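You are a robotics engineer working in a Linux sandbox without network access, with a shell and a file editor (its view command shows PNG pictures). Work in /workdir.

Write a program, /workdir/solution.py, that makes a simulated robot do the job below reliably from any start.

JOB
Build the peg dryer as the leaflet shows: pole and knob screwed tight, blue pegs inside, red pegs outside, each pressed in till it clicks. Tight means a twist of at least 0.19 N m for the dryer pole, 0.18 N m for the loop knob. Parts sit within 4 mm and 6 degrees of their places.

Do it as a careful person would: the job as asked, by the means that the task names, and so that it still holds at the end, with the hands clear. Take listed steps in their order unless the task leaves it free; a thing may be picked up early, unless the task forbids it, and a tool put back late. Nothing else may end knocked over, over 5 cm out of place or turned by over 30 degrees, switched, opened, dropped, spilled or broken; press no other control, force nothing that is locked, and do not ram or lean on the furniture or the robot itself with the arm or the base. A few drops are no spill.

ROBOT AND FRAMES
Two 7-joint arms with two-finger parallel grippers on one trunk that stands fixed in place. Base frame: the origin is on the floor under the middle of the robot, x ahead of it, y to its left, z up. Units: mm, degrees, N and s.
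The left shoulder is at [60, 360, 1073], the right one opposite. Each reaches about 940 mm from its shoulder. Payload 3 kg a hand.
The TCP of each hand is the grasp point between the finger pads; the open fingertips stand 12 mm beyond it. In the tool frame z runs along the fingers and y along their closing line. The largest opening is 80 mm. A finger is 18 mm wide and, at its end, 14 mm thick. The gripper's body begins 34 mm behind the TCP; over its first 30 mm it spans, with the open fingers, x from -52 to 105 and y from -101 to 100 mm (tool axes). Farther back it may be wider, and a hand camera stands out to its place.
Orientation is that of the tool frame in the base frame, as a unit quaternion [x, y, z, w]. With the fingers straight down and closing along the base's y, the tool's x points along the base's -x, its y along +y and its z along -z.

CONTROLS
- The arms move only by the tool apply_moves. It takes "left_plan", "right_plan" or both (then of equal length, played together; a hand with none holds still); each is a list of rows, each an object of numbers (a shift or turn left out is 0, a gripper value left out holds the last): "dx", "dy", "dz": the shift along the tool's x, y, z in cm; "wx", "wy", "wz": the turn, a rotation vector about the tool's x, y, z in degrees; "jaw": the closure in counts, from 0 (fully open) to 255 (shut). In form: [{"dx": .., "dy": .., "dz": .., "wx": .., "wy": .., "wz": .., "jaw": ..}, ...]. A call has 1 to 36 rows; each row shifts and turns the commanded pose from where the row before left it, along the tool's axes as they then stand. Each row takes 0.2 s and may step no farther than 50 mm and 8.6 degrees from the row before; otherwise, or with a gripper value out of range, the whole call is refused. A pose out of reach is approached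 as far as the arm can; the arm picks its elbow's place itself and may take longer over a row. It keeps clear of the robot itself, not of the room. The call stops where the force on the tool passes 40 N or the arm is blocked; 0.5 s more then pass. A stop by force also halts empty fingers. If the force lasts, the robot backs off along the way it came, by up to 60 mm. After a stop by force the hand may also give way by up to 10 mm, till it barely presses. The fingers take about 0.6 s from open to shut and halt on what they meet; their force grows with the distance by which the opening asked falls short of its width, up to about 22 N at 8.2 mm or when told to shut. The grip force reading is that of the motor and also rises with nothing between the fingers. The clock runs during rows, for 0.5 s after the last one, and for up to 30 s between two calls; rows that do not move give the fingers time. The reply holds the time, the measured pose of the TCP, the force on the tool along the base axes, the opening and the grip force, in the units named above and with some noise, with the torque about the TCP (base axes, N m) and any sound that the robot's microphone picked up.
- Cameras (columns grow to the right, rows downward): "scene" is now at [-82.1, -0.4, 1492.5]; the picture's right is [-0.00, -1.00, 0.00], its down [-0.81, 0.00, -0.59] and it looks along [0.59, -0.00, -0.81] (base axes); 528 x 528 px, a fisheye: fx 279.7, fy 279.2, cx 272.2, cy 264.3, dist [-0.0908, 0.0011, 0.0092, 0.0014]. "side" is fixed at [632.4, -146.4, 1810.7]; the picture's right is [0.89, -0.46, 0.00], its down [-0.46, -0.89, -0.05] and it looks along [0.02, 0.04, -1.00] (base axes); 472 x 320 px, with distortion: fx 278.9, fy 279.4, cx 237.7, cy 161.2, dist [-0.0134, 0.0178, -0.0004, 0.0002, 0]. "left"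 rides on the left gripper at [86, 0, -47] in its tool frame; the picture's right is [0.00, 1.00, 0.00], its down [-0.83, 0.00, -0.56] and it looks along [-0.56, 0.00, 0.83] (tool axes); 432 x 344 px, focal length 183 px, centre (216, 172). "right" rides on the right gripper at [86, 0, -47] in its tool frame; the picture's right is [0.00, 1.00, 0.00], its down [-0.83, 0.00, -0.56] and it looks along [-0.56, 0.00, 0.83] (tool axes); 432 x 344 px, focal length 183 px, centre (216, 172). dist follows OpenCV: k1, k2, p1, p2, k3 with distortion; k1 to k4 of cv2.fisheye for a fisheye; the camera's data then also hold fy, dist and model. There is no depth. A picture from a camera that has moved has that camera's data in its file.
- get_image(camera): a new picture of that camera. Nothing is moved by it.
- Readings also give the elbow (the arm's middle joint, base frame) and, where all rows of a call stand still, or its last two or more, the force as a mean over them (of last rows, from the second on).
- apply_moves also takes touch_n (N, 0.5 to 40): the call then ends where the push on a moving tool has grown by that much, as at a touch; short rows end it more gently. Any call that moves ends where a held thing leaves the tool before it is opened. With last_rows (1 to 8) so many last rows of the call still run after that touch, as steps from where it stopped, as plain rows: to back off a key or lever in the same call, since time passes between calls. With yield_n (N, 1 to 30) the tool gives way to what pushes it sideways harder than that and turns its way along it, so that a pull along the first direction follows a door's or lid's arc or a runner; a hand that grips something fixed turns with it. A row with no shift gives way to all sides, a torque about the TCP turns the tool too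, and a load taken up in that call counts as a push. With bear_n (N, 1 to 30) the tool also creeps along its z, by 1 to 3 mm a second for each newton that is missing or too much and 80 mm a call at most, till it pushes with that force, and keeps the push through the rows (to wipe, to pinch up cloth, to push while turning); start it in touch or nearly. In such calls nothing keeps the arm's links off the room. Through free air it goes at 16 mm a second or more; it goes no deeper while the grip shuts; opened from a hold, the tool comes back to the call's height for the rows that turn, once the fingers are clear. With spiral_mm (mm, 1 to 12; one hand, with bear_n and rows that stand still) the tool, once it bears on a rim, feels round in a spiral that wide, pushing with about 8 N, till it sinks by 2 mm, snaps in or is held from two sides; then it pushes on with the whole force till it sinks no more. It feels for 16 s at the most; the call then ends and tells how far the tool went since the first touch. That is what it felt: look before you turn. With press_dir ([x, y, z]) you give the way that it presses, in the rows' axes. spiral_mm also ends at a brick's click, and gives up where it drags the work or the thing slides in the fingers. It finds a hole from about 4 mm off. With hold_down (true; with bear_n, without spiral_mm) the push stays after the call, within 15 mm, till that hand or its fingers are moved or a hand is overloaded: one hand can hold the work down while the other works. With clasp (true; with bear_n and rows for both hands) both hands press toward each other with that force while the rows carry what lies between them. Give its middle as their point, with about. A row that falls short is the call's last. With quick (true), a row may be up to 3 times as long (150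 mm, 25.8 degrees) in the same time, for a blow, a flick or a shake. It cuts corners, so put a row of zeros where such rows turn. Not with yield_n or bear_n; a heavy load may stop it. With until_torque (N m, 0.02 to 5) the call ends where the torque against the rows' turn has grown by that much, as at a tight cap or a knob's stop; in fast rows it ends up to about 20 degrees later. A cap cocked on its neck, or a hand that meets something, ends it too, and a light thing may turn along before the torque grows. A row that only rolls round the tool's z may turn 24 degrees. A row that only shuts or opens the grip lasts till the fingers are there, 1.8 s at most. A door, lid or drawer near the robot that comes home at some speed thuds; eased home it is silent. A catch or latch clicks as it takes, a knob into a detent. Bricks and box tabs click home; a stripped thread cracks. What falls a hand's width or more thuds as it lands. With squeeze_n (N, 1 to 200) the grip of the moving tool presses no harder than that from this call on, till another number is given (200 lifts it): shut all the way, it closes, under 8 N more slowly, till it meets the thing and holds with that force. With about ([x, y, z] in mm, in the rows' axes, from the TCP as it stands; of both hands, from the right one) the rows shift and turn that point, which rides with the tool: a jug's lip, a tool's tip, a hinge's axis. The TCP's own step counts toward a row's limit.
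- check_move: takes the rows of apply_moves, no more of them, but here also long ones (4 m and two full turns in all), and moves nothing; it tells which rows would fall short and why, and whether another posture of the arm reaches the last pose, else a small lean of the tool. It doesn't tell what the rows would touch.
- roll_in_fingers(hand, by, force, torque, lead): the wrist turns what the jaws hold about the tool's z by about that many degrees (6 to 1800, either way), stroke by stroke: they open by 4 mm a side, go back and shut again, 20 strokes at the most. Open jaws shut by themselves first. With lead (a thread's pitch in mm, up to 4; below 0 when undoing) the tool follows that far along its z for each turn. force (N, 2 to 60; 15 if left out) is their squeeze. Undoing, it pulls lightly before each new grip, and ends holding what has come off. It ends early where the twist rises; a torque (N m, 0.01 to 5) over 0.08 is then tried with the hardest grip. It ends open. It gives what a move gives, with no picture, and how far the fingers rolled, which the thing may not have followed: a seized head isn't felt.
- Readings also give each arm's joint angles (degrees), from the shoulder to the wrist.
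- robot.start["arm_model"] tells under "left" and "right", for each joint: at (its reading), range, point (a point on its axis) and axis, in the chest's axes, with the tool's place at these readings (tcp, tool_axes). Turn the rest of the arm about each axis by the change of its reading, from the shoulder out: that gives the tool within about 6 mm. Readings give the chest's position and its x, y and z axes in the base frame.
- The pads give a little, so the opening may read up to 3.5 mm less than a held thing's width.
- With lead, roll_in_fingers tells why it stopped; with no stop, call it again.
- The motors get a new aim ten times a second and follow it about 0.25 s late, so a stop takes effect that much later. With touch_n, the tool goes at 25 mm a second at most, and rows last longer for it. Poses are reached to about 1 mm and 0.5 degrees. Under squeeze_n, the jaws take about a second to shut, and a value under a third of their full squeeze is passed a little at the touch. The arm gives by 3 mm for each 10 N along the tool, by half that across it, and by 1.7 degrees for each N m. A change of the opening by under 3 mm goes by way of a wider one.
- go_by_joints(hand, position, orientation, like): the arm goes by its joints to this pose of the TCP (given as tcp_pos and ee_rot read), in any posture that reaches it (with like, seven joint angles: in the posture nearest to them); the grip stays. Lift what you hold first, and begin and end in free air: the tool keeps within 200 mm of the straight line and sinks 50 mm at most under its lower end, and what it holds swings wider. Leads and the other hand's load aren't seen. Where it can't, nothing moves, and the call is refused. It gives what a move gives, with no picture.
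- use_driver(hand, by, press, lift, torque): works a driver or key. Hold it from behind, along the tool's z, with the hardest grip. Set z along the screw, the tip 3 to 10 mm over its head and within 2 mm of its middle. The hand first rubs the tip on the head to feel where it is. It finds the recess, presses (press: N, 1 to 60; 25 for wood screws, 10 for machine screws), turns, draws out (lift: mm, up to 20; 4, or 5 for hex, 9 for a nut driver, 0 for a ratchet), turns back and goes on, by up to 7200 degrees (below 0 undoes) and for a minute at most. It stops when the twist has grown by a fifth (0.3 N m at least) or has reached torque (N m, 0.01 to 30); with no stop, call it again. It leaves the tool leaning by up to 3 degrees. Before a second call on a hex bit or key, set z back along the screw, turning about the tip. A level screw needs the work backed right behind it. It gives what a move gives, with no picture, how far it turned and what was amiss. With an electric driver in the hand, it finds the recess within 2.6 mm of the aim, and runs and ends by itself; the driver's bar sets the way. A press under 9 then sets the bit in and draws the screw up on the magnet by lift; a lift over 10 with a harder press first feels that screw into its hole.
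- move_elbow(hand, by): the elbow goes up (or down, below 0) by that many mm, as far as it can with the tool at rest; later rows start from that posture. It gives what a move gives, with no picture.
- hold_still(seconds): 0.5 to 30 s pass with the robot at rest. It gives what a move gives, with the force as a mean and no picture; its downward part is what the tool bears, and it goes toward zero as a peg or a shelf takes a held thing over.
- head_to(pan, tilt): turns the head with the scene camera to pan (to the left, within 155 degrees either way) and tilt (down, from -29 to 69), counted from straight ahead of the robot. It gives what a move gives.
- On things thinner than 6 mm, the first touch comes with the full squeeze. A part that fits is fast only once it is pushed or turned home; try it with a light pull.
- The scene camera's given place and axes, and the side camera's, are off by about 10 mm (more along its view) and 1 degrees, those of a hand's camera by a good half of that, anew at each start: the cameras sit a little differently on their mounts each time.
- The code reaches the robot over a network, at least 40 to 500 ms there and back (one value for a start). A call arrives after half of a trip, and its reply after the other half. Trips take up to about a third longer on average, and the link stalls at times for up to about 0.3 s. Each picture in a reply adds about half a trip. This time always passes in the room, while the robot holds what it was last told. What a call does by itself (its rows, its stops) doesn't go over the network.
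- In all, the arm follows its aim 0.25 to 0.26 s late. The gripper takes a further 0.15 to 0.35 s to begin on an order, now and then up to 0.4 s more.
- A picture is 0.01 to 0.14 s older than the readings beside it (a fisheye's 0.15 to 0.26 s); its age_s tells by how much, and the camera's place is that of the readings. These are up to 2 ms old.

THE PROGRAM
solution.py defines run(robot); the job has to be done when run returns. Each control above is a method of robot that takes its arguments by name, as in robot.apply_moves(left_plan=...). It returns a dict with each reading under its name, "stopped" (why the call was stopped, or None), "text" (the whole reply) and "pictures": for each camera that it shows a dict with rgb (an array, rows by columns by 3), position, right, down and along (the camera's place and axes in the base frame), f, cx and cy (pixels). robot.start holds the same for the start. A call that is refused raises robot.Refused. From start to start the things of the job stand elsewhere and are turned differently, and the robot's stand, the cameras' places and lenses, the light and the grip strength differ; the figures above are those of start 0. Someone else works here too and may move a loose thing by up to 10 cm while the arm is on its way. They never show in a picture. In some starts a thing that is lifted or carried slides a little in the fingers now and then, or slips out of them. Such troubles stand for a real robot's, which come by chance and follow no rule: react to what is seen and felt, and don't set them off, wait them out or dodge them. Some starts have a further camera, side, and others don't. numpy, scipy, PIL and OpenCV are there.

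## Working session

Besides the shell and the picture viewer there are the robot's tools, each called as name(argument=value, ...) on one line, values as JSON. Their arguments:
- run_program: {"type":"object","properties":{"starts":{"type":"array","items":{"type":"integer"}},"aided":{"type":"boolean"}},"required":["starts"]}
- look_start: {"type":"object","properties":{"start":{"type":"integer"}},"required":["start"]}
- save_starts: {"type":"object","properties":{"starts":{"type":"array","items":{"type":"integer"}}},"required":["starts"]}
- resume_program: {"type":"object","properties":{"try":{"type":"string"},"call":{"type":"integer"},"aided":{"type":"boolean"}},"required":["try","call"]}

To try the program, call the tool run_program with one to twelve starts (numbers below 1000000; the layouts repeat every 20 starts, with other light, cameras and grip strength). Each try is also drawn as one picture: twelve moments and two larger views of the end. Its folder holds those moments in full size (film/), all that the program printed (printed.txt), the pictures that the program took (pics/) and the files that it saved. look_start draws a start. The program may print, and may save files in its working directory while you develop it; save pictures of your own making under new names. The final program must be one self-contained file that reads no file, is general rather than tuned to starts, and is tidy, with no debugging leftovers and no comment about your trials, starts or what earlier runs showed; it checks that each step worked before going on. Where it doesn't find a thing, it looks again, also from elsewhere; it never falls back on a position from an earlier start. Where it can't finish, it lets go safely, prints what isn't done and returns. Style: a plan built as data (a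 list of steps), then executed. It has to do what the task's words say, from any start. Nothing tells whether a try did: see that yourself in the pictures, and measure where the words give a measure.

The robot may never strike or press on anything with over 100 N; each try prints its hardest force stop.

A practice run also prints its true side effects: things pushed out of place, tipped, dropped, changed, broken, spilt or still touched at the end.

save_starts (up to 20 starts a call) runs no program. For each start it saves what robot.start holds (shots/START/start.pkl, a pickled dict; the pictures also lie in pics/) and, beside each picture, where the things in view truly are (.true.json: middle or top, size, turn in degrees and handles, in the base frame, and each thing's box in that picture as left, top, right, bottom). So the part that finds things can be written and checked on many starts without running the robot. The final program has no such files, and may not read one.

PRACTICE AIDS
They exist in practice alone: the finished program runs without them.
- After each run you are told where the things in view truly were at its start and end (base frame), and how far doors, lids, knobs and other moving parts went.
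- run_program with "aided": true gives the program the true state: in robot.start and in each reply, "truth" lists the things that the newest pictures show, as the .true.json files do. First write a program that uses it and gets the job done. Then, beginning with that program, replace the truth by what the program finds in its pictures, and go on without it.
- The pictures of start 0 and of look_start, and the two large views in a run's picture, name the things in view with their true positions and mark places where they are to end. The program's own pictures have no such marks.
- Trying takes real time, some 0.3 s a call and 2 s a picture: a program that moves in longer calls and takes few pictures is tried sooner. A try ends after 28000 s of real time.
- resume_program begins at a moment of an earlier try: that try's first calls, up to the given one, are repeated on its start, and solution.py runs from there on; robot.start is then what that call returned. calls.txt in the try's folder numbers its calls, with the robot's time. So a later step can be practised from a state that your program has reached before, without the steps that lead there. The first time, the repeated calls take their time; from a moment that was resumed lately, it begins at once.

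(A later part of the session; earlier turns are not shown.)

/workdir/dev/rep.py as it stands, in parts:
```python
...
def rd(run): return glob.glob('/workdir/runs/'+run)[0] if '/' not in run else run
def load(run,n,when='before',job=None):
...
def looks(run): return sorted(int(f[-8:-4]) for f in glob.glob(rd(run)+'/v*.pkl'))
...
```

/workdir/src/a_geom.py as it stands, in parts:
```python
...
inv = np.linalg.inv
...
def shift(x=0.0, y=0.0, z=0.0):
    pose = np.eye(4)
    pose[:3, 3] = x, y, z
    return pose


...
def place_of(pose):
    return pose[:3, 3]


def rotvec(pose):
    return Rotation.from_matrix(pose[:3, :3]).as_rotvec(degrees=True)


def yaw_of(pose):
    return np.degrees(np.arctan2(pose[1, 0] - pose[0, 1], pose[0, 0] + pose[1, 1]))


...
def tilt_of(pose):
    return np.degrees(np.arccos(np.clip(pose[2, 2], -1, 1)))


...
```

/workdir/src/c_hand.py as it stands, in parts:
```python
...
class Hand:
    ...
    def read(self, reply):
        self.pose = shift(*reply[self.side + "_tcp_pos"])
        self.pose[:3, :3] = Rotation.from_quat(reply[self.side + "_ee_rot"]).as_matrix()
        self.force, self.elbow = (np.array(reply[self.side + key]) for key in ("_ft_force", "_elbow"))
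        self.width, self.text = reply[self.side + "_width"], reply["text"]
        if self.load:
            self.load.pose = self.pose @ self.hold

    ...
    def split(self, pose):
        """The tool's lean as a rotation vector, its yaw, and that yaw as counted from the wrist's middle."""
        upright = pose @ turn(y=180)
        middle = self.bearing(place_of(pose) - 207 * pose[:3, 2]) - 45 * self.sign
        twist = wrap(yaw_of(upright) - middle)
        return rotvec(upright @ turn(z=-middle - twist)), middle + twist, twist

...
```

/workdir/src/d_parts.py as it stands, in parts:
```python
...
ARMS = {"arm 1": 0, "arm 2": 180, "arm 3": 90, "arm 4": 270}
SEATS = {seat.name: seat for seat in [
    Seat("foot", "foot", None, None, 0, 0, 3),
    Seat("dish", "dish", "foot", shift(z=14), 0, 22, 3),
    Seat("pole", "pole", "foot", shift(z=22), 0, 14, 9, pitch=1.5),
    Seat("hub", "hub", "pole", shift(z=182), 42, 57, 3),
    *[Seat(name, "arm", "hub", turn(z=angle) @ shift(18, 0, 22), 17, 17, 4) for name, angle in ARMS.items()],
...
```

```bash
cd /workdir; cat dev/wrap.py
```

```text
# ======================= development wrapper (not part of the final program) =======================
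import pickle as _pk, time as _tm, traceback as _tb, base64 as _b64, zlib as _zl
np.set_printoptions(precision=2, suppress=True, linewidth=220)
_S = dict(n=0, t=0.0, job=None, views=[], cpu=_tm.process_time(), truth=None)
def _show(T): return np.r_[place_of(T), rotvec(T)]
def _dump(b): return (b.kind, b.pose.copy(), None)
def _state(job):
    return dict(table=job.table, tables=dict(job.tables), loose=[_dump(b) for b in job.loose], homes=[_dump(b) for b in job.homes], spot=job.spot,
                built={k: _dump(b) for k, b in job.built.items()}, tight=set(job.fast), side=job.hand.side if job.hand else None,
                hands={s: dict(mount=h.mount.copy(), offset=h.offset.copy(), aim=h.aim.copy(), pose=h.pose.copy(), width=h.width, hold=h.hold, gripped=h.gripped,
                               grasp=tuple(h.grasp) if h.grasp else None, load=_dump(h.load) if h.load else None) for s, h in job.hands.items()})
def _body(d): return Body(d[0], d[1])
def _restore(job, st):
    job.table, job.tables, job.fast, job.spot = st['table'], dict(st['tables']), set(st['tight']), st.get('spot', WORK_SPOT)
    job.loose = [_body(d) for d in st.get('homes', [])]; job.place_fixtures()
    job.loose = [_body(d) for d in st['loose']]; job.built = {k: _body(d) for k, d in st['built'].items()}
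    for s, h in job.hands.items():
        d = st['hands'][s]
        for k in ('mount', 'offset', 'aim', 'pose', 'width', 'hold', 'gripped'): setattr(h, k, d[k])
        h.load = _body(d['load']) if d['load'] else None
        g = d.get('grasp') or (0, np.eye(4), h.width + 1); h.grasp = Grasp(*g) if len(g) == 5 else Grasp(g[0], g[1], g[1], g[2], opening_for(g[2]))
    job.hand = job.user = job.hands[st['side']] if st['side'] else None
def _flush():
    for rec in _S['views']:
        rec['after'] = _state(_S['job']); _pk.dump(rec, open('v%04d.pkl' % rec['n'], 'wb'))
    _S['views'] = []
def _swivel(r, side):
    h = _S['job'].hands[side]; T = shift(*r[side + '_tcp_pos']); T[:3, :3] = Rotation.from_quat(r[side + '_ee_rot']).as_matrix()
    a = h.wrist(T) - h.shoulder; a /= norm(a); e = np.array(r[side + '_elbow']) - h.shoulder; e -= a * (e @ a)
    return np.degrees(np.arcsin(e @ np.cross([0, 0, 1], a) / norm(e) / norm(a[:2])))
class _Robot:
    def __init__(s, r): s._r = r; s.start = r.start; s.Refused = r.Refused
    def __getattr__(s, name):
        def call(**k):
            _flush(); _S['n'] += 1
            r = getattr(s._r, name)(**k)
            _S['t'] = r.get('time', _S['t'])
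            if name == 'get_image' and k['camera'] in ('left', 'right'):
                pic = dict(r['pictures'][k['camera']]); pic['rgb'] = cv2.imencode('.png', np.asarray(pic['rgb']))[1].tobytes()
                _S['views'].append(dict(n=_S['n'], side=k['camera'], pic=pic, truth=r.get('truth'), before=_state(_S['job']))); _S['truth'] = r.get('truth')
                print('  #%d look %s' % (_S['n'], k['camera']))
            elif name in ('apply_moves', 'move_elbow'):
                side = k.get('hand') or ('left' if 'left_plan' in k else 'right')
                ex = [l[:160] for l in r['text'].split('\n') if not l.startswith(('time', 'left_', 'right_', 'chest', 'head pan', 'left joints', 'right joints', 'stops so far')) and 'as much as was asked' not in l and l.strip()]
                T = np.eye(4); T[:3, :3] = Rotation.from_quat(r[side + '_ee_rot']).as_matrix(); T = T @ turn(y=180)
                print('  #%d t%.0f %s%s%s' % (_S['n'], _S['t'], side[0].upper(), len(k[side + '_plan']) if side + '_plan' in k else 'ELBOW', ' TOUCH' if r['stopped'] else ''), r[side + '_tcp_pos'], 'yaw %.0f tilt %.1f' % (yaw_of(T), tilt_of(T)),
                      'F', r[side + '_ft_force'], 'T', r[side + '_torque'], 'w', r[side + '_width'], 'q7 %.0f' % r[side + '_joint angles'][6], 'sw %.0f' % _swivel(r, side), ('>> ' + ' | '.join(ex)) if ex else '')
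            return r
        return call
_NAMES = {'foot': 'weighted foot', 'dish': 'drip dish', 'pole': 'dryer pole', 'hub': 'square hub', 'arm': 'dryer arm', 'disc': 'lock disc', 'knob': 'loop knob', 'blue peg': 'fork peg', 'red peg': 'fork peg'}
def _vs(b):
    c = [t for t in _S['truth'] or [] if t['name'] == _NAMES.get(b.kind)]
    if not c: return ''
    t = min(c, key=lambda t: norm(b.middle - t['centre']))
    return '(est-true %s tilt %s)' % (np.round(b.middle - t['centre'], 1), t['tilt'])
def _yaws(): return 'YAWS ' + ' '.join('%s %s' % (t['name'].split()[-1], t.get('turn', t.get('yaw'))) for t in _S['truth'] or [] if t['name'].split()[-1] in ('foot', 'pole', 'knob', 'hub'))
def _after(cls, name, fn):
    old = getattr(cls, name) if cls else globals()[name]
    def new(*a, **k):
        t = _tm.process_time(); _S['scans'] = _S['scans'][-6:]; r = old(*a, **k); fn(r, _tm.process_time() - t, *a, **k); return r
    setattr(cls, name, new) if cls else globals().__setitem__(name, new)
_S['scans'] = []; _S['fits'] = []; _S['support'] = {}
def _fitlog(r, dt, *a, **k): _S['support'] = {b.kind[:4]: round(float(v), 2) for b, v in r.items()}; _S['fits'] = _S['fits'][-1:] + [round(float(list(r.values())[0]), 2)]
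def _desc(b): return '%s %s tilt %.0f' % (b.kind, np.round(b.middle), tilt_of(b.pose))
_after(Freedom, 'scan', lambda r, dt, f, *a, **k: _S['scans'].append((round(float(r), 2), f.used.copy())))
_after(None, 'fit', _fitlog)
_after(None, 'search', lambda r, dt, v, kind, *a, **k: print('    search %s %.1fs' % (kind, dt), ['%.2f@%d,%d,%d' % (s, *b.middle) for s, b in r[:7]]))
_after(None, 'polish', lambda r, dt, v, g, o, level: r[0] > 0.6 and print('    polish %.2f' % r[0], 'level' if level else 'free', _desc(r[1]), _vs(r[1])))
_after(Bench, 'identify', lambda r, dt, j, v, kind, near: print('    identify %.1fs %.2f' % (dt, r[0]), (_desc(r[1]) + ' ' + _vs(r[1])) if r[1] else 'nothing'))
_after(None, 'fit_mount', lambda r, dt, v, bodies, o: print('    mount %.1fs' % dt, _show(v[0].hand.mount), 'rise %.2f' % r[0], 'doubtful', [_desc(b) for b in r[1]], 'offset', v[0].hand.offset, len(v), _S['support'], *['\n       %s %s %s' % (b.kind, _show(b.pose)[[0, 1, 2, 5]], _vs(b)) for b in bodies]))
_after(Bench, 'locate', lambda r, dt, j, p, *a: print('    locate %s moved %.2f scores' % (p.kind, r), _S['scans'][-4][0], _S['scans'][-1][0], 'any', _S['scans'][-2][0], 'supports', _S['fits'], _show(p.pose)[[0, 1, 2, 5]], _vs(p)))
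_after(Bench, 'check_load', lambda r, dt, j, v: print('    load', r, 'scores', _S['scans'][-3][0], _S['scans'][-1][0], 'supports', _S['fits'], _S['scans'][-1][1][[0, 2, 4]], 'SLID' if j.hand.gripped is j.hand.hold else '', 'hold-anchor', _show(j.hand.hold @ inv(j.hand.gripped)), _vs(v.load), '%.1fs' % dt))
_after(Bench, 'track_dryer', lambda r, dt, j, *a, **k: print('    dryer %.1fs table %.2f' % (dt, j.table), _S['support'], ' '.join('%s%s' % (n[0] + n[-1], np.round(np.r_[place_of(b.pose), yaw_of(b.pose), tilt_of(b.pose)], 1)[:2 if n in ('foot', 'dish', 'pole') else 5]) for n, b in j.built.items() if n in ('foot', 'pole', 'hub')), _vs(j.built.get('pole', j.built['foot'])), _yaws()))
_after(Bench, 'height_in', lambda r, dt, j, seat, v: print('    seated', seat.name, r, 'score %.2f' % _S['scans'][-1][0], _S['scans'][-1][1], _vs(j.built[seat.name])))
_after(Job, 'lower', lambda r, dt, j, place: print('    lowered', j.hand.load.kind, 'off', place_of(j.hand.load.pose) - place_of(place.pose)))
_after(Route, 'plain', lambda r, dt, c, m: (dt > 1.5 or not r) and print('    route plain %d %.1fs' % (m, dt), r and len(r)))
_after(Route, 'winding', lambda r, dt, c, m: print('    route winding %.1fs' % dt, r and len(r)))
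_after(Job, 'carry_dryer', lambda r, dt, j, spot: print('    carried dryer to', spot, j.built['foot'].middle))
_after(Job, 'plan', lambda r, dt, j, parts, seat: print('    plan %.1fs' % dt, r and '%s %s cost %.0f width %.0f yaw %.0f lean %.0f' % (_desc(r[1]), r[0].side, r[2].cost, r[2].width, r[0].yaw(r[1].pose @ r[2].pose), lean_of(r[1].pose @ r[2].pose))))
_after(Job, 'place_for_load', lambda r, dt, j, *a: r and r.settled is not None and print('    resting place %.1fs' % dt, _desc(j.hand.load.copy(r.pose)), 'lean %.0f' % lean_of(r.pose @ inv(j.hand.hold))))
_init = Job.__init__
def _newinit(j, robot): _init(j, robot); _S['job'] = j
Job.__init__ = _newinit
_attempt = attempt
def attempt(job, robot, step):
    i = next((i for i, s in enumerate(PLAN) if s is step), -1)
    _pk.dump(dict(state=_state(job), n=_S['n'], step=i), open('s%02d.pkl' % i, 'wb'))
    print('== STEP %d %s (call %d, t %.0f, cpu %.0f)' % (i, step.title, _S['n'], _S['t'], _tm.process_time() - _S['cpu']))
    if i == _STOP: raise SystemExit
    return _attempt(job, robot, step)
_run = run
def run(robot):
    try:
        if _RESUME:
            d = _pk.loads(_zl.decompress(_b64.b64decode(_RESUME))); r = _Robot(robot)
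            r.start = d['start']; job = Job(r); _restore(job, d['state']); _S['n'] = d['n']
            for step in PLAN[d['step']:]:
                if not attempt(job, r, step): print('FAILED'); break
        else: _run(_Robot(robot))
    except SystemExit: pass
    except Exception: print(_tb.format_exc())
    _flush(); print('== END t %.0f cpu %.0f' % (_S['t'], _tm.process_time() - _S['cpu']))
```

```bash
cd /workdir; python3 dev/rep.py 025_start22 336 360 402 428 S=2 && echo ok
```

```text
ok
```

View /tmp/o.png

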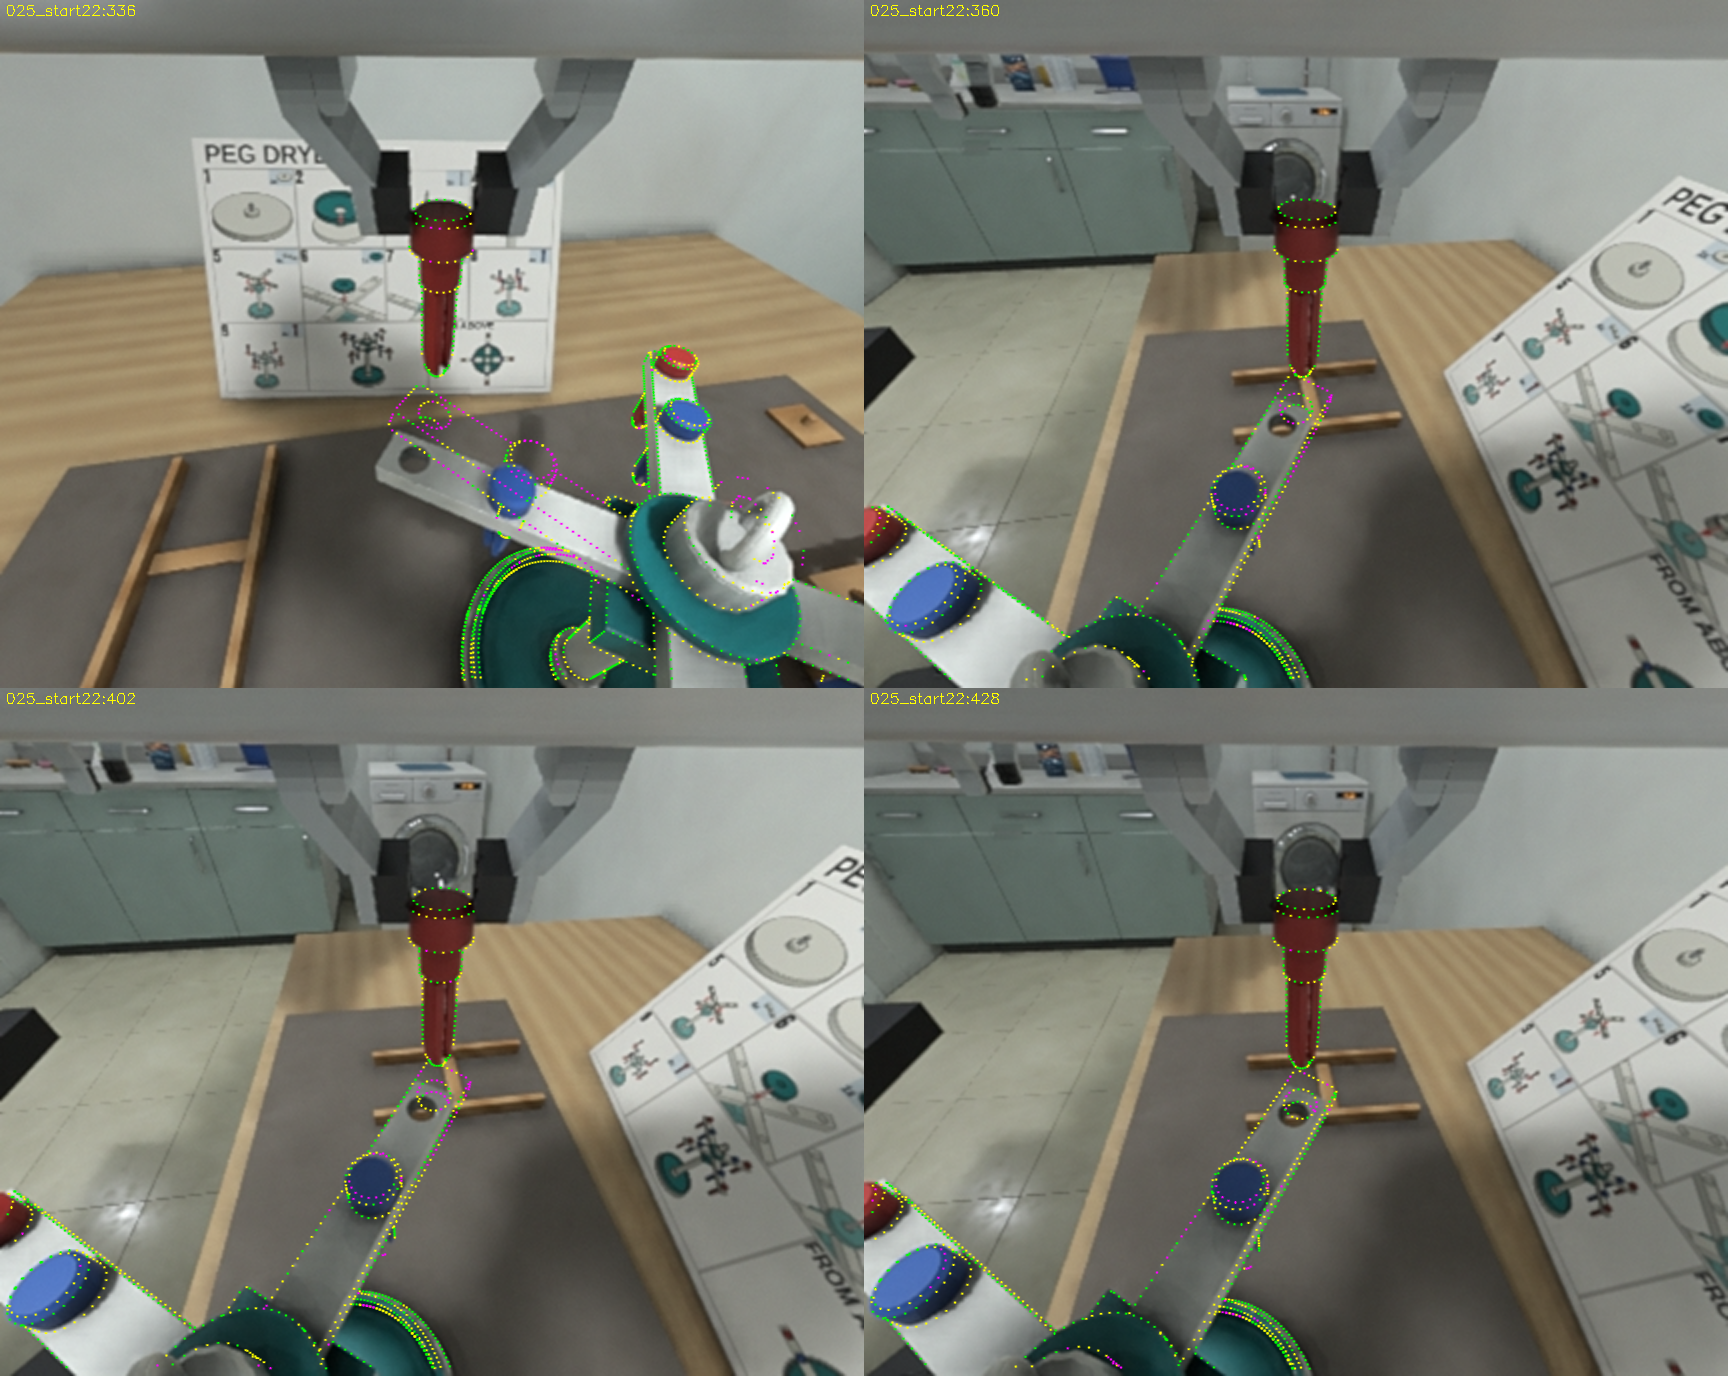

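```bash
cd /workdir; cat > /tmp/t1.py <<'E'
exec(open('/workdir/dev/rep.py').read().split("if __name__")[0])
run=sys.argv[1]
for n in looks(run):
    if n<int(sys.argv[2]): continue
    rec=pickle.load(open('%s/v%04d.pkl'%(rd(run),n),'rb'))
    b=rec['after']['built']
    if 'hub' not in b: continue
    hub=b['hub'][1]
    out=[]
    for name in ARMS:
        if name in b:
            seat=SEATS[name]; rel=inv(hub@seat.mouth@shift(z=-seat.depth))@b[name][1]
            out.append('%s[%s]'%(name[-1],' '.join('%5.1f'%x for x in np.r_[place_of(rel),rotvec(rel)])))
    print(n,rec['side'][0],'hub %.1f %.1f'%(yaw_of(hub),tilt_of(hub)),*out)
E
python3 /tmp/t1.py 025_start22 120
```

```text
122 l hub -26.2 0.7
124 l hub -26.2 0.7
126 l hub -26.2 0.7
129 l hub -26.7 0.3
132 l hub -26.4 3.5 1[ -0.2   0.2   0.2   1.2   2.6   0.2]
134 l hub -26.4 3.5 1[ -0.2   0.2   0.2   1.2   2.6   0.2]
136 l hub -26.4 3.5 1[ -0.2   0.2   0.2   1.2   2.6   0.2]
139 l hub -26.3 3.1 1[ -0.1   0.1   0.3   0.8   2.1   0.1]
142 l hub -27.5 0.6 1[ -0.4   0.1   0.3   0.7   3.1   0.1] 2[ -0.4   0.0   0.2   0.3   3.1  -0.0]
144 l hub -27.5 0.6 1[ -0.4   0.1   0.3   0.7   3.1   0.1] 2[ -0.4   0.0   0.2   0.3   3.1  -0.0]
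146 l hub -27.5 0.6 1[ -0.4   0.1   0.3   0.7   3.1   0.1] 2[ -0.4   0.0   0.2   0.3   3.1  -0.0]
149 l hub -27.4 1.3 1[  0.4   0.4   0.4   1.1   1.4  -0.3] 2[ -0.8  -0.4   0.3  -0.8   4.6  -0.1]
152 l hub -27.5 1.4 1[  0.3   0.1   0.4   0.6   1.4  -0.3] 2[ -0.8  -0.3   0.3  -0.4   4.6  -0.1] 3[ -0.6  -0.5   0.2  -1.8   3.2  -0.1]
154 l hub -27.5 1.4 1[  0.3   0.1   0.4   0.6   1.4  -0.3] 2[ -0.8  -0.3   0.3  -0.4   4.6  -0.1] 3[ -0.6  -0.5   0.2  -1.8   3.2  -0.1]
156 l hub -27.5 1.4 1[  0.3   0.1   0.4   0.6   1.4  -0.3] 2[ -0.8  -0.3   0.3  -0.4   4.6  -0.1] 3[ -0.6  -0.5   0.2  -1.8   3.2  -0.1]
159 l hub -27.5 1.4 1[  0.3   0.1   0.4   0.6   1.4  -0.3] 2[ -0.8  -0.3   0.3  -0.4   4.6  -0.1] 3[ -0.6  -0.5   0.2  -1.8   3.2  -0.1]
163 l hub -27.5 1.4 1[  0.3   0.1   0.4   0.6   1.4  -0.3] 2[ -0.8  -0.3   0.3  -0.4   4.6  -0.1] 3[ -0.6  -0.5   0.2  -1.8   3.2  -0.1]
165 l hub -27.5 1.4 1[  0.3   0.1   0.4   0.6   1.4  -0.3] 2[ -0.8  -0.3   0.3  -0.4   4.6  -0.1] 3[ -0.6  -0.5   0.2  -1.8   3.2  -0.1]
167 l hub -27.5 1.4 1[  0.3   0.1   0.4   0.6   1.4  -0.3] 2[ -0.8  -0.3   0.3  -0.4   4.6  -0.1] 3[ -0.6  -0.5   0.2  -1.8   3.2  -0.1]
169 l hub -27.5 1.4 1[  0.3   0.1   0.4   0.6   1.4  -0.3] 2[ -0.8  -0.3   0.3  -0.4   4.6  -0.1] 3[ -0.6  -0.5   0.2  -1.8   3.2  -0.1]
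171 l hub -27.5 1.4 1[  0.3   0.1   0.4   0.6   1.4  -0.3] 2[ -0.8  -0.3   0.3  -0.4   4.6  -0.1] 3[ -0.6  -0.5   0.2  -1.8   3.2  -0.1]
173 l hub -27.5 1.4 1[  0.3   0.1   0.4   0.6   1.4  -0.3] 2[ -0.8  -0.3   0.3  -0.4   4.6  -0.1] 3[ -0.6  -0.5   0.2  -1.8   3.2  -0.1]
176 l hub -27.8 0.3 1[ -0.4  -0.2   0.5   0.0   3.2   0.1] 2[ -0.3   0.2   0.3   0.7   3.0   0.2] 3[ -0.6  -0.5   0.2  -1.6   3.1   0.1]
180 l hub -28.7 0.8 1[ -0.8  -0.3   0.5  -0.1   4.0  -0.3] 2[  0.0   0.1   0.3   0.7   2.4  -0.3] 3[ -0.5  -0.4   0.2  -1.0   3.2  -0.2] 4[ -0.4  -0.2   0.1  -0.2   2.6  -0.3]
182 l hub -28.7 0.8 1[ -0.8  -0.3   0.5  -0.1   4.0  -0.3] 2[  0.0   0.1   0.3   0.7   2.4  -0.3] 3[ -0.5  -0.4   0.2  -1.0   3.2  -0.2] 4[ -0.4  -0.2   0.1  -0.2   2.6  -0.3]
184 l hub -28.7 0.8 1[ -0.8  -0.3   0.5  -0.1   4.0  -0.3] 2[  0.0   0.1   0.3   0.7   2.4  -0.3] 3[ -0.5  -0.4   0.2  -1.0   3.2  -0.2] 4[ -0.4  -0.2   0.1  -0.2   2.6  -0.3]
187 l hub -28.7 0.7 1[ -0.8  -0.7   0.5  -1.3   3.8  -0.4] 2[ -0.0   0.1   0.3   0.2   2.6  -0.4] 3[ -0.4  -0.1   0.2  -0.4   3.0  -0.3] 4[ -0.6  -0.2   0.1  -0.5   3.3  -0.3]
191 l hub -28.6 0.8 1[ -0.8  -0.6   0.5  -1.1   4.0  -0.4] 2[  0.0   0.4   0.3   1.3   2.2  -0.5] 3[ -0.3   0.1   0.2   0.4   3.4  -0.2] 4[ -0.4  -0.2   0.2  -0.4   3.1  -0.5]
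193 l hub -28.6 0.8 1[ -0.8  -0.6   0.5  -1.1   4.0  -0.4] 2[  0.0   0.4   0.3   1.3   2.2  -0.5] 3[ -0.3   0.1   0.2   0.4   3.4  -0.2] 4[ -0.4  -0.2   0.2  -0.4   3.1  -0.5]
195 l hub -28.6 0.8 1[ -0.8  -0.6   0.5  -1.1   4.0  -0.4] 2[  0.0   0.4   0.3   1.3   2.2  -0.5] 3[ -0.3   0.1   0.2   0.4   3.4  -0.2] 4[ -0.4  -0.2   0.2  -0.4   3.1  -0.5]
198 l hub -28.9 0.7 1[ -0.5  -0.4   0.5  -0.6   3.4  -0.1] 2[ -0.2  -0.3   0.4   0.1   2.9  -0.0] 3[ -0.3   0.1   0.2   0.3   3.4   0.3] 4[  0.0  -0.1   0.2  -0.5   2.1  -0.1]
204 l hub -31.6 0.4 1[ -0.2  -0.4   0.5  -1.0   2.5  -0.2] 2[ -0.1  -0.2   0.4   0.2   3.0   0.0] 3[ -0.2   0.3   0.2   0.5   2.9  -0.2] 4[ -0.4  -0.3   0.2  -0.5   3.5  -0.1]
207 l hub -31.7 0.2 1[ -0.4   0.0   0.5   0.7   3.1  -0.1] 2[ -0.3  -0.6   0.4  -1.0   3.4  -0.2] 3[ -0.1   0.4   0.2   0.6   2.9  -0.0] 4[ -0.0  -0.1   0.2  -0.0   2.7  -0.1]
209 l hub -31.8 0.6 1[ -0.5  -0.1   0.5   0.2   3.6  -0.1] 2[ -0.1  -0.2   0.4   0.2   2.8  -0.0] 3[ -0.4   0.3   0.2   0.4   3.7   0.0] 4[ -0.2  -0.3   0.3  -1.0   2.4  -0.0]
213 l hub -32.0 0.9 1[ -0.5  -0.2   0.4   0.0   3.8   0.0] 2[  0.0   0.0   0.4   0.5   2.4   0.2] 3[ -0.4   0.4   0.2   0.5   3.7   0.8] 4[ -0.3  -0.5   0.3  -1.6   2.5   0.0]
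217 l hub -31.8 0.9 1[ -0.5  -0.2   0.4   0.1   3.8  -0.2] 2[  0.1   0.1   0.4   0.8   2.5  -0.0] 3[ -0.4   0.3   0.2  -0.0   3.7   2.4] 4[ -0.3  -0.7   0.4  -1.9   2.6  -0.1]
221 l hub -32.0 0.9 1[ -0.5  -0.4   0.3  -0.2   3.9  -0.1] 2[  0.1   0.0   0.4   0.5   2.5   0.0] 3[ -0.9   0.3   0.3  -0.1   5.5   4.8] 4[ -0.3  -0.7   0.4  -1.9   2.7  -0.0]
225 l hub -32.2 1.2 1[ -0.5  -0.5   0.3  -0.6   3.9   0.2] 2[  0.2   0.2   0.4   0.6   2.3   0.4] 3[  0.6   0.4   0.2   0.1   0.6   4.1] 4[ -0.2  -0.7   0.5  -1.8   2.4   0.2]
229 l hub -31.8 0.9 1[ -0.2  -0.4   0.3  -0.4   3.1  -0.4] 2[  0.0   0.2   0.4   0.9   3.1  -0.1] 3[  1.2   0.4   0.2  -0.2  -1.5   7.6] 4[ -0.2  -0.3   0.5  -0.4   2.5  -0.3]
233 l hub -31.4 0.8 1[ -0.0  -0.5   0.2  -0.4   2.0  -0.8] 2[  0.1   0.2   0.4   0.8   2.4  -0.9] 3[ -1.0   0.1   0.3  -0.9   5.9  11.8] 4[ -0.1   0.1   0.6   0.6   1.7  -0.9]
237 l hub -31.8 0.5 1[  0.4  -0.7   0.2  -0.5   0.1  -0.5] 2[  0.5  -0.0   0.2   0.4   0.3  -0.3] 3[ -0.4   0.2   0.2  -1.0   4.9  14.2] 4[  0.4  -0.1   0.6   0.3  -0.0  -0.3]
239 l hub -31.6 0.8 1[  0.4  -0.7   0.2  -0.8   0.1  -0.6] 2[  0.3   0.0   0.2   1.0   0.2  -0.6] 3[  1.2   0.7   0.2   0.2  -1.5  15.2] 4[  0.5   0.2   0.6   0.9  -0.3  -0.3]
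241 l hub -32.4 1.7 1[  0.9  -0.9   0.3  -1.4  -1.2   0.3] 2[  0.1  -0.4   0.1   0.1   1.5   0.5] 3[  2.8   0.7   0.4   0.5  -6.9  13.3] 4[  0.6   0.3   0.6   1.2  -0.9   0.4]
245 l hub -32.3 1.6 1[  1.0  -0.9   0.3  -1.3  -1.3   0.1] 2[  0.2  -0.5   0.0  -0.2   1.7   0.4] 3[  5.0   1.7   0.8   2.9 -14.8  11.7] 4[  0.6   0.3   0.6   1.3  -0.8   0.2]
249 l hub -32.2 1.4 1[  0.9  -0.8   0.3  -1.2  -1.1  -0.0] 2[  0.2  -0.5  -0.0  -0.2   1.5   0.3] 3[  4.9   2.0   0.7   3.9 -14.7  11.7] 4[  0.4   0.3   0.5   1.3  -0.5   0.2]
255 r hub -32.2 1.4 1[  0.9  -0.8   0.3  -1.2  -1.1  -0.0] 2[  0.2  -0.5  -0.0  -0.2   1.5   0.3] 3[  4.9   2.0   0.7   3.9 -14.7  11.7] 4[  0.4   0.3   0.5   1.3  -0.5   0.2]
257 r hub -32.2 1.4 1[  0.9  -0.8   0.3  -1.2  -1.1  -0.0] 2[  0.2  -0.5  -0.0  -0.2   1.5   0.3] 3[  4.9   2.0   0.7   3.9 -14.7  11.7] 4[  0.4   0.3   0.5   1.3  -0.5   0.2]
259 r hub -31.3 1.2 1[  0.1  -1.2   0.5  -1.1  -0.7  -1.0] 2[ -0.1  -0.7  -0.1  -0.4   1.0  -1.2] 3[  4.9   2.5   0.6   4.1 -14.9   9.5] 4[  0.4   0.1   0.4   1.3  -0.6  -0.9]
261 r hub -31.3 1.2 1[  0.1  -1.2   0.5  -1.1  -0.7  -1.0] 2[ -0.1  -0.7  -0.1  -0.4   1.0  -1.2] 3[  4.9   2.5   0.6   4.1 -14.9   9.5] 4[  0.4   0.1   0.4   1.3  -0.6  -0.9]
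263 r hub -31.3 1.2 1[  0.1  -1.2   0.5  -1.1  -0.7  -1.0] 2[ -0.1  -0.7  -0.1  -0.4   1.0  -1.2] 3[  4.9   2.5   0.6   4.1 -14.9   9.5] 4[  0.4   0.1   0.4   1.3  -0.6  -0.9]
266 r hub -31.9 1.2 1[  0.3  -1.0   0.5  -1.0  -0.6  -0.3] 2[ -0.1  -0.6  -0.1  -0.4   1.3  -0.5] 3[  4.9   2.5   0.5   4.4 -14.8   7.3] 4[  0.2   0.2   0.3   1.2  -0.5  -0.3]
271 r hub -32.0 1.1 1[  0.4  -0.8   0.6  -1.1  -0.6  -0.0] 2[ -0.1  -0.4  -0.1  -0.5   1.2  -0.3] 3[  4.8   2.3   0.4   4.8 -14.4   4.9] 4[  0.2   0.3   0.2   1.1  -0.4  -0.2]
273 r hub -32.0 1.1 1[  0.4  -0.8   0.6  -1.1  -0.6  -0.0] 2[ -0.1  -0.4  -0.1  -0.5   1.2  -0.3] 3[  4.8   2.3   0.4   4.8 -14.4   4.9] 4[  0.2   0.3   0.2   1.1  -0.4  -0.2]
275 r hub -32.0 1.1 1[  0.4  -0.8   0.6  -1.1  -0.6  -0.0] 2[ -0.1  -0.4  -0.1  -0.5   1.2  -0.3] 3[  4.8   2.3   0.4   4.8 -14.4   4.9] 4[  0.2   0.3   0.2   1.1  -0.4  -0.2]
278 r hub -32.1 1.0 1[  0.4  -0.6   0.6  -1.1  -0.6   0.3] 2[ -0.1  -0.5  -0.1  -0.4   1.2  -0.2] 3[  4.6   2.7   0.3   5.1 -13.9   1.6] 4[  0.3   0.3   0.3   1.1  -0.5   0.1]
281 r hub -32.4 0.8 1[  0.4  -0.7   0.6  -1.1  -0.5   0.4] 2[ -0.0  -0.4  -0.1  -0.4   1.2  -1.0] 3[  4.5   2.9   0.3   5.1 -13.7   0.5] 4[  0.6   0.3   0.3   1.0  -0.6   0.4]
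283 r hub -32.4 0.8 1[  0.4  -0.7   0.6  -1.1  -0.5   0.4] 2[ -0.0  -0.4  -0.1  -0.4   1.2  -1.0] 3[  4.5   2.9   0.3   5.1 -13.7   0.5] 4[  0.6   0.3   0.3   1.0  -0.6   0.4]
285 r hub -32.4 0.8 1[  0.4  -0.7   0.6  -1.1  -0.5   0.4] 2[ -0.0  -0.4  -0.1  -0.4   1.2  -1.0] 3[  4.5   2.9   0.3   5.1 -13.7   0.5] 4[  0.6   0.3   0.3   1.0  -0.6   0.4]
288 r hub -32.4 0.9 1[  0.3  -0.8   0.6  -1.0  -0.5   0.2] 2[  0.0  -0.3  -0.1  -0.3   1.2  -0.8] 3[  4.4   2.8   0.2   5.5 -13.7  -2.2] 4[  0.6   0.3   0.3   1.0  -0.6   0.4]
294 r hub -32.7 0.9 1[  0.1  -0.7   0.5  -0.9  -0.4   0.5] 2[  0.0  -0.0  -0.2  -0.3   1.2  -0.5] 3[  4.4   2.8   0.2   5.9 -13.5  -4.9] 4[  0.6   0.3   0.3   1.1  -0.6   0.8]
296 r hub -32.7 0.9 1[  0.1  -0.7   0.5  -0.9  -0.4   0.5] 2[  0.0  -0.0  -0.2  -0.3   1.2  -0.5] 3[  4.4   2.8   0.2   5.9 -13.5  -4.9] 4[  0.6   0.3   0.3   1.1  -0.6   0.8]
298 r hub -32.7 0.9 1[  0.1  -0.7   0.5  -0.9  -0.4   0.5] 2[  0.0  -0.0  -0.2  -0.3   1.2  -0.5] 3[  4.4   2.8   0.2   5.9 -13.5  -4.9] 4[  0.6   0.3   0.3   1.1  -0.6   0.8]
301 r hub -32.1 0.9 1[  0.2  -0.8   0.5  -0.9  -0.5  -0.0] 2[  0.1  -0.1  -0.1  -0.4   1.1  -1.4] 3[  4.5   2.8   0.2   5.9 -13.5  -4.9] 4[  0.6   0.3   0.3   1.1  -0.5  -0.1]
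304 r hub -32.6 0.9 1[  0.3  -0.7   0.5  -0.9  -0.7   0.7] 2[  0.3  -0.3  -0.1  -0.4   1.0  -0.7] 3[  4.6   2.7   0.2   6.2 -13.4  -7.6] 4[  0.7   0.3   0.3   1.0  -0.4   0.5]
306 r hub -32.6 0.9 1[  0.3  -0.7   0.5  -0.9  -0.7   0.7] 2[  0.3  -0.3  -0.1  -0.4   1.0  -0.7] 3[  4.6   2.7   0.2   6.2 -13.4  -7.6] 4[  0.7   0.3   0.3   1.0  -0.4   0.5]
308 r hub -32.6 0.9 1[  0.3  -0.7   0.5  -0.9  -0.7   0.7] 2[  0.3  -0.3  -0.1  -0.4   1.0  -0.7] 3[  4.6   2.7   0.2   6.2 -13.4  -7.6] 4[  0.7   0.3   0.3   1.0  -0.4   0.5]
311 r hub -31.5 1.0 1[  0.3  -0.8   0.5  -0.8  -0.7  -0.7] 2[  0.3  -0.3  -0.1  -0.4   1.0  -0.7] 3[  4.5   2.9   0.2   5.9 -13.5  -5.3] 4[  0.7   0.1   0.3   1.0  -0.4  -0.6]
314 r hub -31.4 1.1 1[  0.2  -0.7   0.5  -0.7  -0.6  -0.7] 2[  0.3  -0.3  -0.1  -0.4   1.0  -0.7] 3[  4.5   3.3   0.3   5.8 -13.6  -4.6] 4[  0.7   0.1   0.3   1.0  -0.4  -0.9]
316 r hub -31.4 1.1 1[  0.2  -0.7   0.5  -0.7  -0.6  -0.7] 2[  0.3  -0.3  -0.1  -0.4   1.0  -0.7] 3[  4.5   3.3   0.3   5.8 -13.6  -4.6] 4[  0.7   0.1   0.3   1.0  -0.4  -0.9]
318 r hub -31.4 1.1 1[  0.2  -0.7   0.5  -0.7  -0.6  -0.7] 2[  0.3  -0.3  -0.1  -0.4   1.0  -0.7] 3[  4.5   3.3   0.3   5.8 -13.6  -4.6] 4[  0.7   0.1   0.3   1.0  -0.4  -0.9]
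321 r hub -32.3 1.3 1[  0.2  -0.7   0.5  -0.7  -0.6  -0.7] 2[  0.2  -0.4  -0.1  -0.4   0.8  -1.1] 3[  4.8   3.2   0.4   5.9 -14.0  -5.8] 4[  0.6   0.1   0.3   1.0  -0.3   0.9]
323 r hub -32.6 1.3 1[  0.2  -0.7   0.5  -0.7  -0.6  -0.7] 2[  0.2  -0.5  -0.0  -0.3   0.6  -0.8] 3[  4.9   3.2   0.4   5.9 -14.2  -5.7] 4[  0.5   0.1   0.3   1.0  -0.2   1.6]
327 r hub -33.2 1.0 1[  0.2  -0.7   0.5  -0.7  -0.6  -0.8] 2[  0.2  -0.6  -0.1  -0.4   0.9  -0.2] 3[  5.0   3.1   0.5   6.1 -14.3  -7.2] 4[  0.6   0.2   0.3   1.0  -0.3   1.6]
329 r hub -33.2 1.0 1[  0.2  -0.7   0.5  -0.7  -0.6  -0.8] 2[  0.2  -0.6  -0.1  -0.4   0.9  -0.2] 3[  5.0   3.1   0.5   6.1 -14.3  -7.2] 4[  0.6   0.2   0.3   1.0  -0.3   1.6]
331 r hub -33.2 1.0 1[  0.2  -0.7   0.5  -0.7  -0.6  -0.8] 2[  0.2  -0.6  -0.1  -0.4   0.9  -0.2] 3[  5.0   3.1   0.5   6.1 -14.3  -7.2] 4[  0.6   0.2   0.3   1.0  -0.3   1.6]
334 r hub -31.9 1.0 1[  0.2  -0.6   0.5  -0.7  -0.5  -0.4] 2[  0.2  -0.6  -0.1  -0.3   0.9  -0.9] 3[  5.1   3.4   0.5   6.2 -14.3  -7.7] 4[  0.6   0.2   0.3   1.0  -0.2   0.5]
336 r hub -31.9 0.9 1[  0.2  -0.5   0.5  -0.7  -0.4  -0.5] 2[  0.2  -0.6  -0.1  -0.3   0.9  -1.2] 3[  5.1   3.4   0.4   6.1 -14.3  -6.9] 4[  0.6   0.3   0.3   1.0  -0.2   0.2]
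354 r hub -31.9 0.9 1[  0.2  -0.5   0.5  -0.7  -0.4  -0.5] 2[  0.2  -0.6  -0.1  -0.3   0.9  -1.2] 3[  5.1   3.4   0.4   6.1 -14.3  -6.9] 4[  0.6   0.3   0.3   1.0  -0.2   0.2]
356 r hub -31.9 0.9 1[  0.2  -0.5   0.5  -0.7  -0.4  -0.5] 2[  0.2  -0.6  -0.1  -0.3   0.9  -1.2] 3[  5.1   3.4   0.4   6.1 -14.3  -6.9] 4[  0.6   0.3   0.3   1.0  -0.2   0.2]
358 r hub -31.4 0.6 1[  0.2  -1.1   0.5  -0.7  -0.6  -0.8] 2[ -0.1  -0.8  -0.2  -0.5   0.8  -1.8] 3[  4.9   3.2   0.1   6.1 -13.5  -7.2] 4[  0.3   0.1   0.3   1.0  -0.1  -0.7]
360 r hub -32.0 0.5 1[  0.2  -1.1   0.5  -0.7  -0.6  -0.8] 2[ -0.1  -0.5  -0.2  -0.3   0.8  -1.1] 3[  5.1   3.0   0.2   5.8 -13.9  -4.6] 4[  0.3   0.1   0.3   1.0  -0.1  -0.7]
378 r hub -32.0 0.5 1[  0.2  -1.1   0.5  -0.7  -0.6  -0.8] 2[ -0.1  -0.5  -0.2  -0.3   0.8  -1.1] 3[  5.1   3.0   0.2   5.8 -13.9  -4.6] 4[  0.3   0.1   0.3   1.0  -0.1  -0.7]
382 r hub -32.0 0.5 1[  0.2  -1.1   0.5  -0.7  -0.6  -0.8] 2[ -0.1  -0.5  -0.2  -0.3   0.8  -1.1] 3[  5.1   3.0   0.2   5.8 -13.9  -4.6] 4[  0.3   0.1   0.3   1.0  -0.1  -0.7]
384 r hub -32.0 0.5 1[  0.2  -1.1   0.5  -0.7  -0.6  -0.8] 2[ -0.1  -0.5  -0.2  -0.3   0.8  -1.1] 3[  5.1   3.0   0.2   5.8 -13.9  -4.6] 4[  0.3   0.1   0.3   1.0  -0.1  -0.7]
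386 r hub -32.0 0.5 1[  0.2  -1.1   0.5  -0.7  -0.6  -0.8] 2[ -0.1  -0.5  -0.2  -0.3   0.8  -1.1] 3[  5.1   3.0   0.2   5.8 -13.9  -4.6] 4[  0.3   0.1   0.3   1.0  -0.1  -0.7]
388 r hub -32.0 0.5 1[  0.2  -1.1   0.5  -0.7  -0.6  -0.8] 2[ -0.1  -0.5  -0.2  -0.3   0.8  -1.1] 3[  5.1   3.0   0.2   5.8 -13.9  -4.6] 4[  0.3   0.1   0.3   1.0  -0.1  -0.7]
390 r hub -32.0 0.5 1[  0.2  -1.1   0.5  -0.7  -0.6  -0.8] 2[ -0.1  -0.5  -0.2  -0.3   0.8  -1.1] 3[  5.1   3.0   0.2   5.8 -13.9  -4.6] 4[  0.3   0.1   0.3   1.0  -0.1  -0.7]
392 r hub -32.0 0.5 1[  0.2  -1.1   0.5  -0.7  -0.6  -0.8] 2[ -0.1  -0.5  -0.2  -0.3   0.8  -1.1] 3[  5.1   3.0   0.2   5.8 -13.9  -4.6] 4[  0.3   0.1   0.3   1.0  -0.1  -0.7]
394 r hub -31.2 0.6 1[  0.2  -1.0   0.5  -0.6  -0.6  -1.1] 2[ -0.2  -0.8  -0.2  -0.5   0.7  -1.9] 3[  4.7   3.2  -0.2   6.0 -12.3  -6.5] 4[  0.3   0.1   0.3   1.0   0.3  -0.9]
397 r hub -31.2 0.6 1[  0.2  -1.0   0.5  -0.6  -0.6  -1.1] 2[ -0.2  -0.8  -0.2  -0.5   0.7  -1.9] 3[  4.7   3.2  -0.2   6.0 -12.3  -6.5] 4[  0.3   0.1   0.3   1.0   0.3  -0.9]
399 r hub -31.2 0.6 1[  0.2  -1.0   0.5  -0.6  -0.6  -1.1] 2[ -0.2  -0.8  -0.2  -0.5   0.7  -1.9] 3[  4.7   3.2  -0.2   6.0 -12.3  -6.5] 4[  0.3   0.1   0.3   1.0   0.3  -0.9]
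402 r hub -32.0 0.8 1[  0.2  -1.0   0.5  -0.6  -0.6  -1.1] 2[ -0.2  -0.6  -0.3  -0.3   0.8  -0.9] 3[  4.6   3.3  -0.3   5.8 -12.3  -4.6] 4[  0.3   0.1   0.3   1.0   0.3  -0.9]
420 r hub -32.0 0.8 1[  0.2  -1.0   0.5  -0.6  -0.6  -1.1] 2[ -0.2  -0.6  -0.3  -0.3   0.8  -0.9] 3[  4.6   3.3  -0.3   5.8 -12.3  -4.6] 4[  0.3   0.1   0.3   1.0   0.3  -0.9]
422 r hub -32.0 0.8 1[  0.2  -1.0   0.5  -0.6  -0.6  -1.1] 2[ -0.2  -0.6  -0.3  -0.3   0.8  -0.9] 3[  4.6   3.3  -0.3   5.8 -12.3  -4.6] 4[  0.3   0.1   0.3   1.0   0.3  -0.9]
424 r hub -31.0 0.7 1[  0.2  -1.2   0.5  -0.5  -0.5  -1.3] 2[  0.1  -0.7  -0.2  -0.5   0.5  -2.2] 3[  3.8   3.1  -0.9   5.9 -10.7  -5.8] 4[  0.3  -0.1   0.2   1.0   0.9  -1.0]
426 r hub -31.8 1.1 1[  0.2  -1.2   0.5  -0.5  -0.5  -1.3] 2[  0.1  -0.5  -0.2  -0.4   0.6  -1.0] 3[  3.7   3.1  -1.0   5.6 -10.6  -2.9] 4[  0.3  -0.1   0.2   1.0   0.9  -1.0]
428 r hub -32.1 1.4 1[  0.2  -1.2   0.5  -0.5  -0.5  -1.3] 2[  0.1  -0.4  -0.2  -0.2   0.6  -0.7] 3[  3.6   3.0  -1.0   5.5 -10.4  -2.4] 4[  0.3  -0.1   0.2   1.0   0.9  -1.0]
441 r hub -32.2 1.6 1[  0.2  -1.2   0.5  -0.5  -0.5  -1.3] 2[  0.1  -0.4  -0.2  -0.2   0.6  -0.0] 3[  3.5   2.8  -1.1   5.6 -10.1  -4.2] 4[  0.3  -0.1   0.2   1.0   0.9  -1.0]
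443 r hub -32.2 1.6 1[  0.2  -1.2   0.5  -0.5  -0.5  -1.3] 2[  0.1  -0.4  -0.2  -0.2   0.6  -0.0] 3[  3.5   2.8  -1.1   5.6 -10.1  -4.2] 4[  0.3  -0.1   0.2   1.0   0.9  -1.0]
445 r hub -32.2 1.6 1[  0.2  -1.2   0.5  -0.5  -0.5  -1.3] 2[  0.1  -0.4  -0.2  -0.2   0.6  -0.0] 3[  3.5   2.8  -1.1   5.6 -10.1  -4.2] 4[  0.3  -0.1   0.2   1.0   0.9  -1.0]
448 r hub -31.5 1.4 1[  0.0  -1.1   0.5  -0.4  -0.3  -0.5] 2[  0.1  -0.4  -0.1  -0.2   0.5  -0.9] 3[  3.5   2.8  -1.1   5.5 -10.1  -3.4] 4[  0.3  -0.0   0.2   1.1   1.2  -0.5]
450 r hub -31.6 1.3 1[ -0.1  -1.1   0.5  -0.3  -0.2  -0.5] 2[  0.2  -0.4  -0.1  -0.2   0.4  -1.7] 3[  3.5   2.8  -1.1   5.5 -10.2  -2.8] 4[  0.2  -0.0   0.3   1.1   1.2  -0.5]
453 r hub -31.7 1.1 1[ -0.0  -1.0   0.5  -0.3  -0.2  -0.7] 2[  0.2  -0.5  -0.1  -0.3   0.4  -1.6] 3[  3.5   2.8  -1.1   5.5 -10.2  -2.8] 4[  0.2   0.1   0.3   1.1   1.0  -0.8]
```

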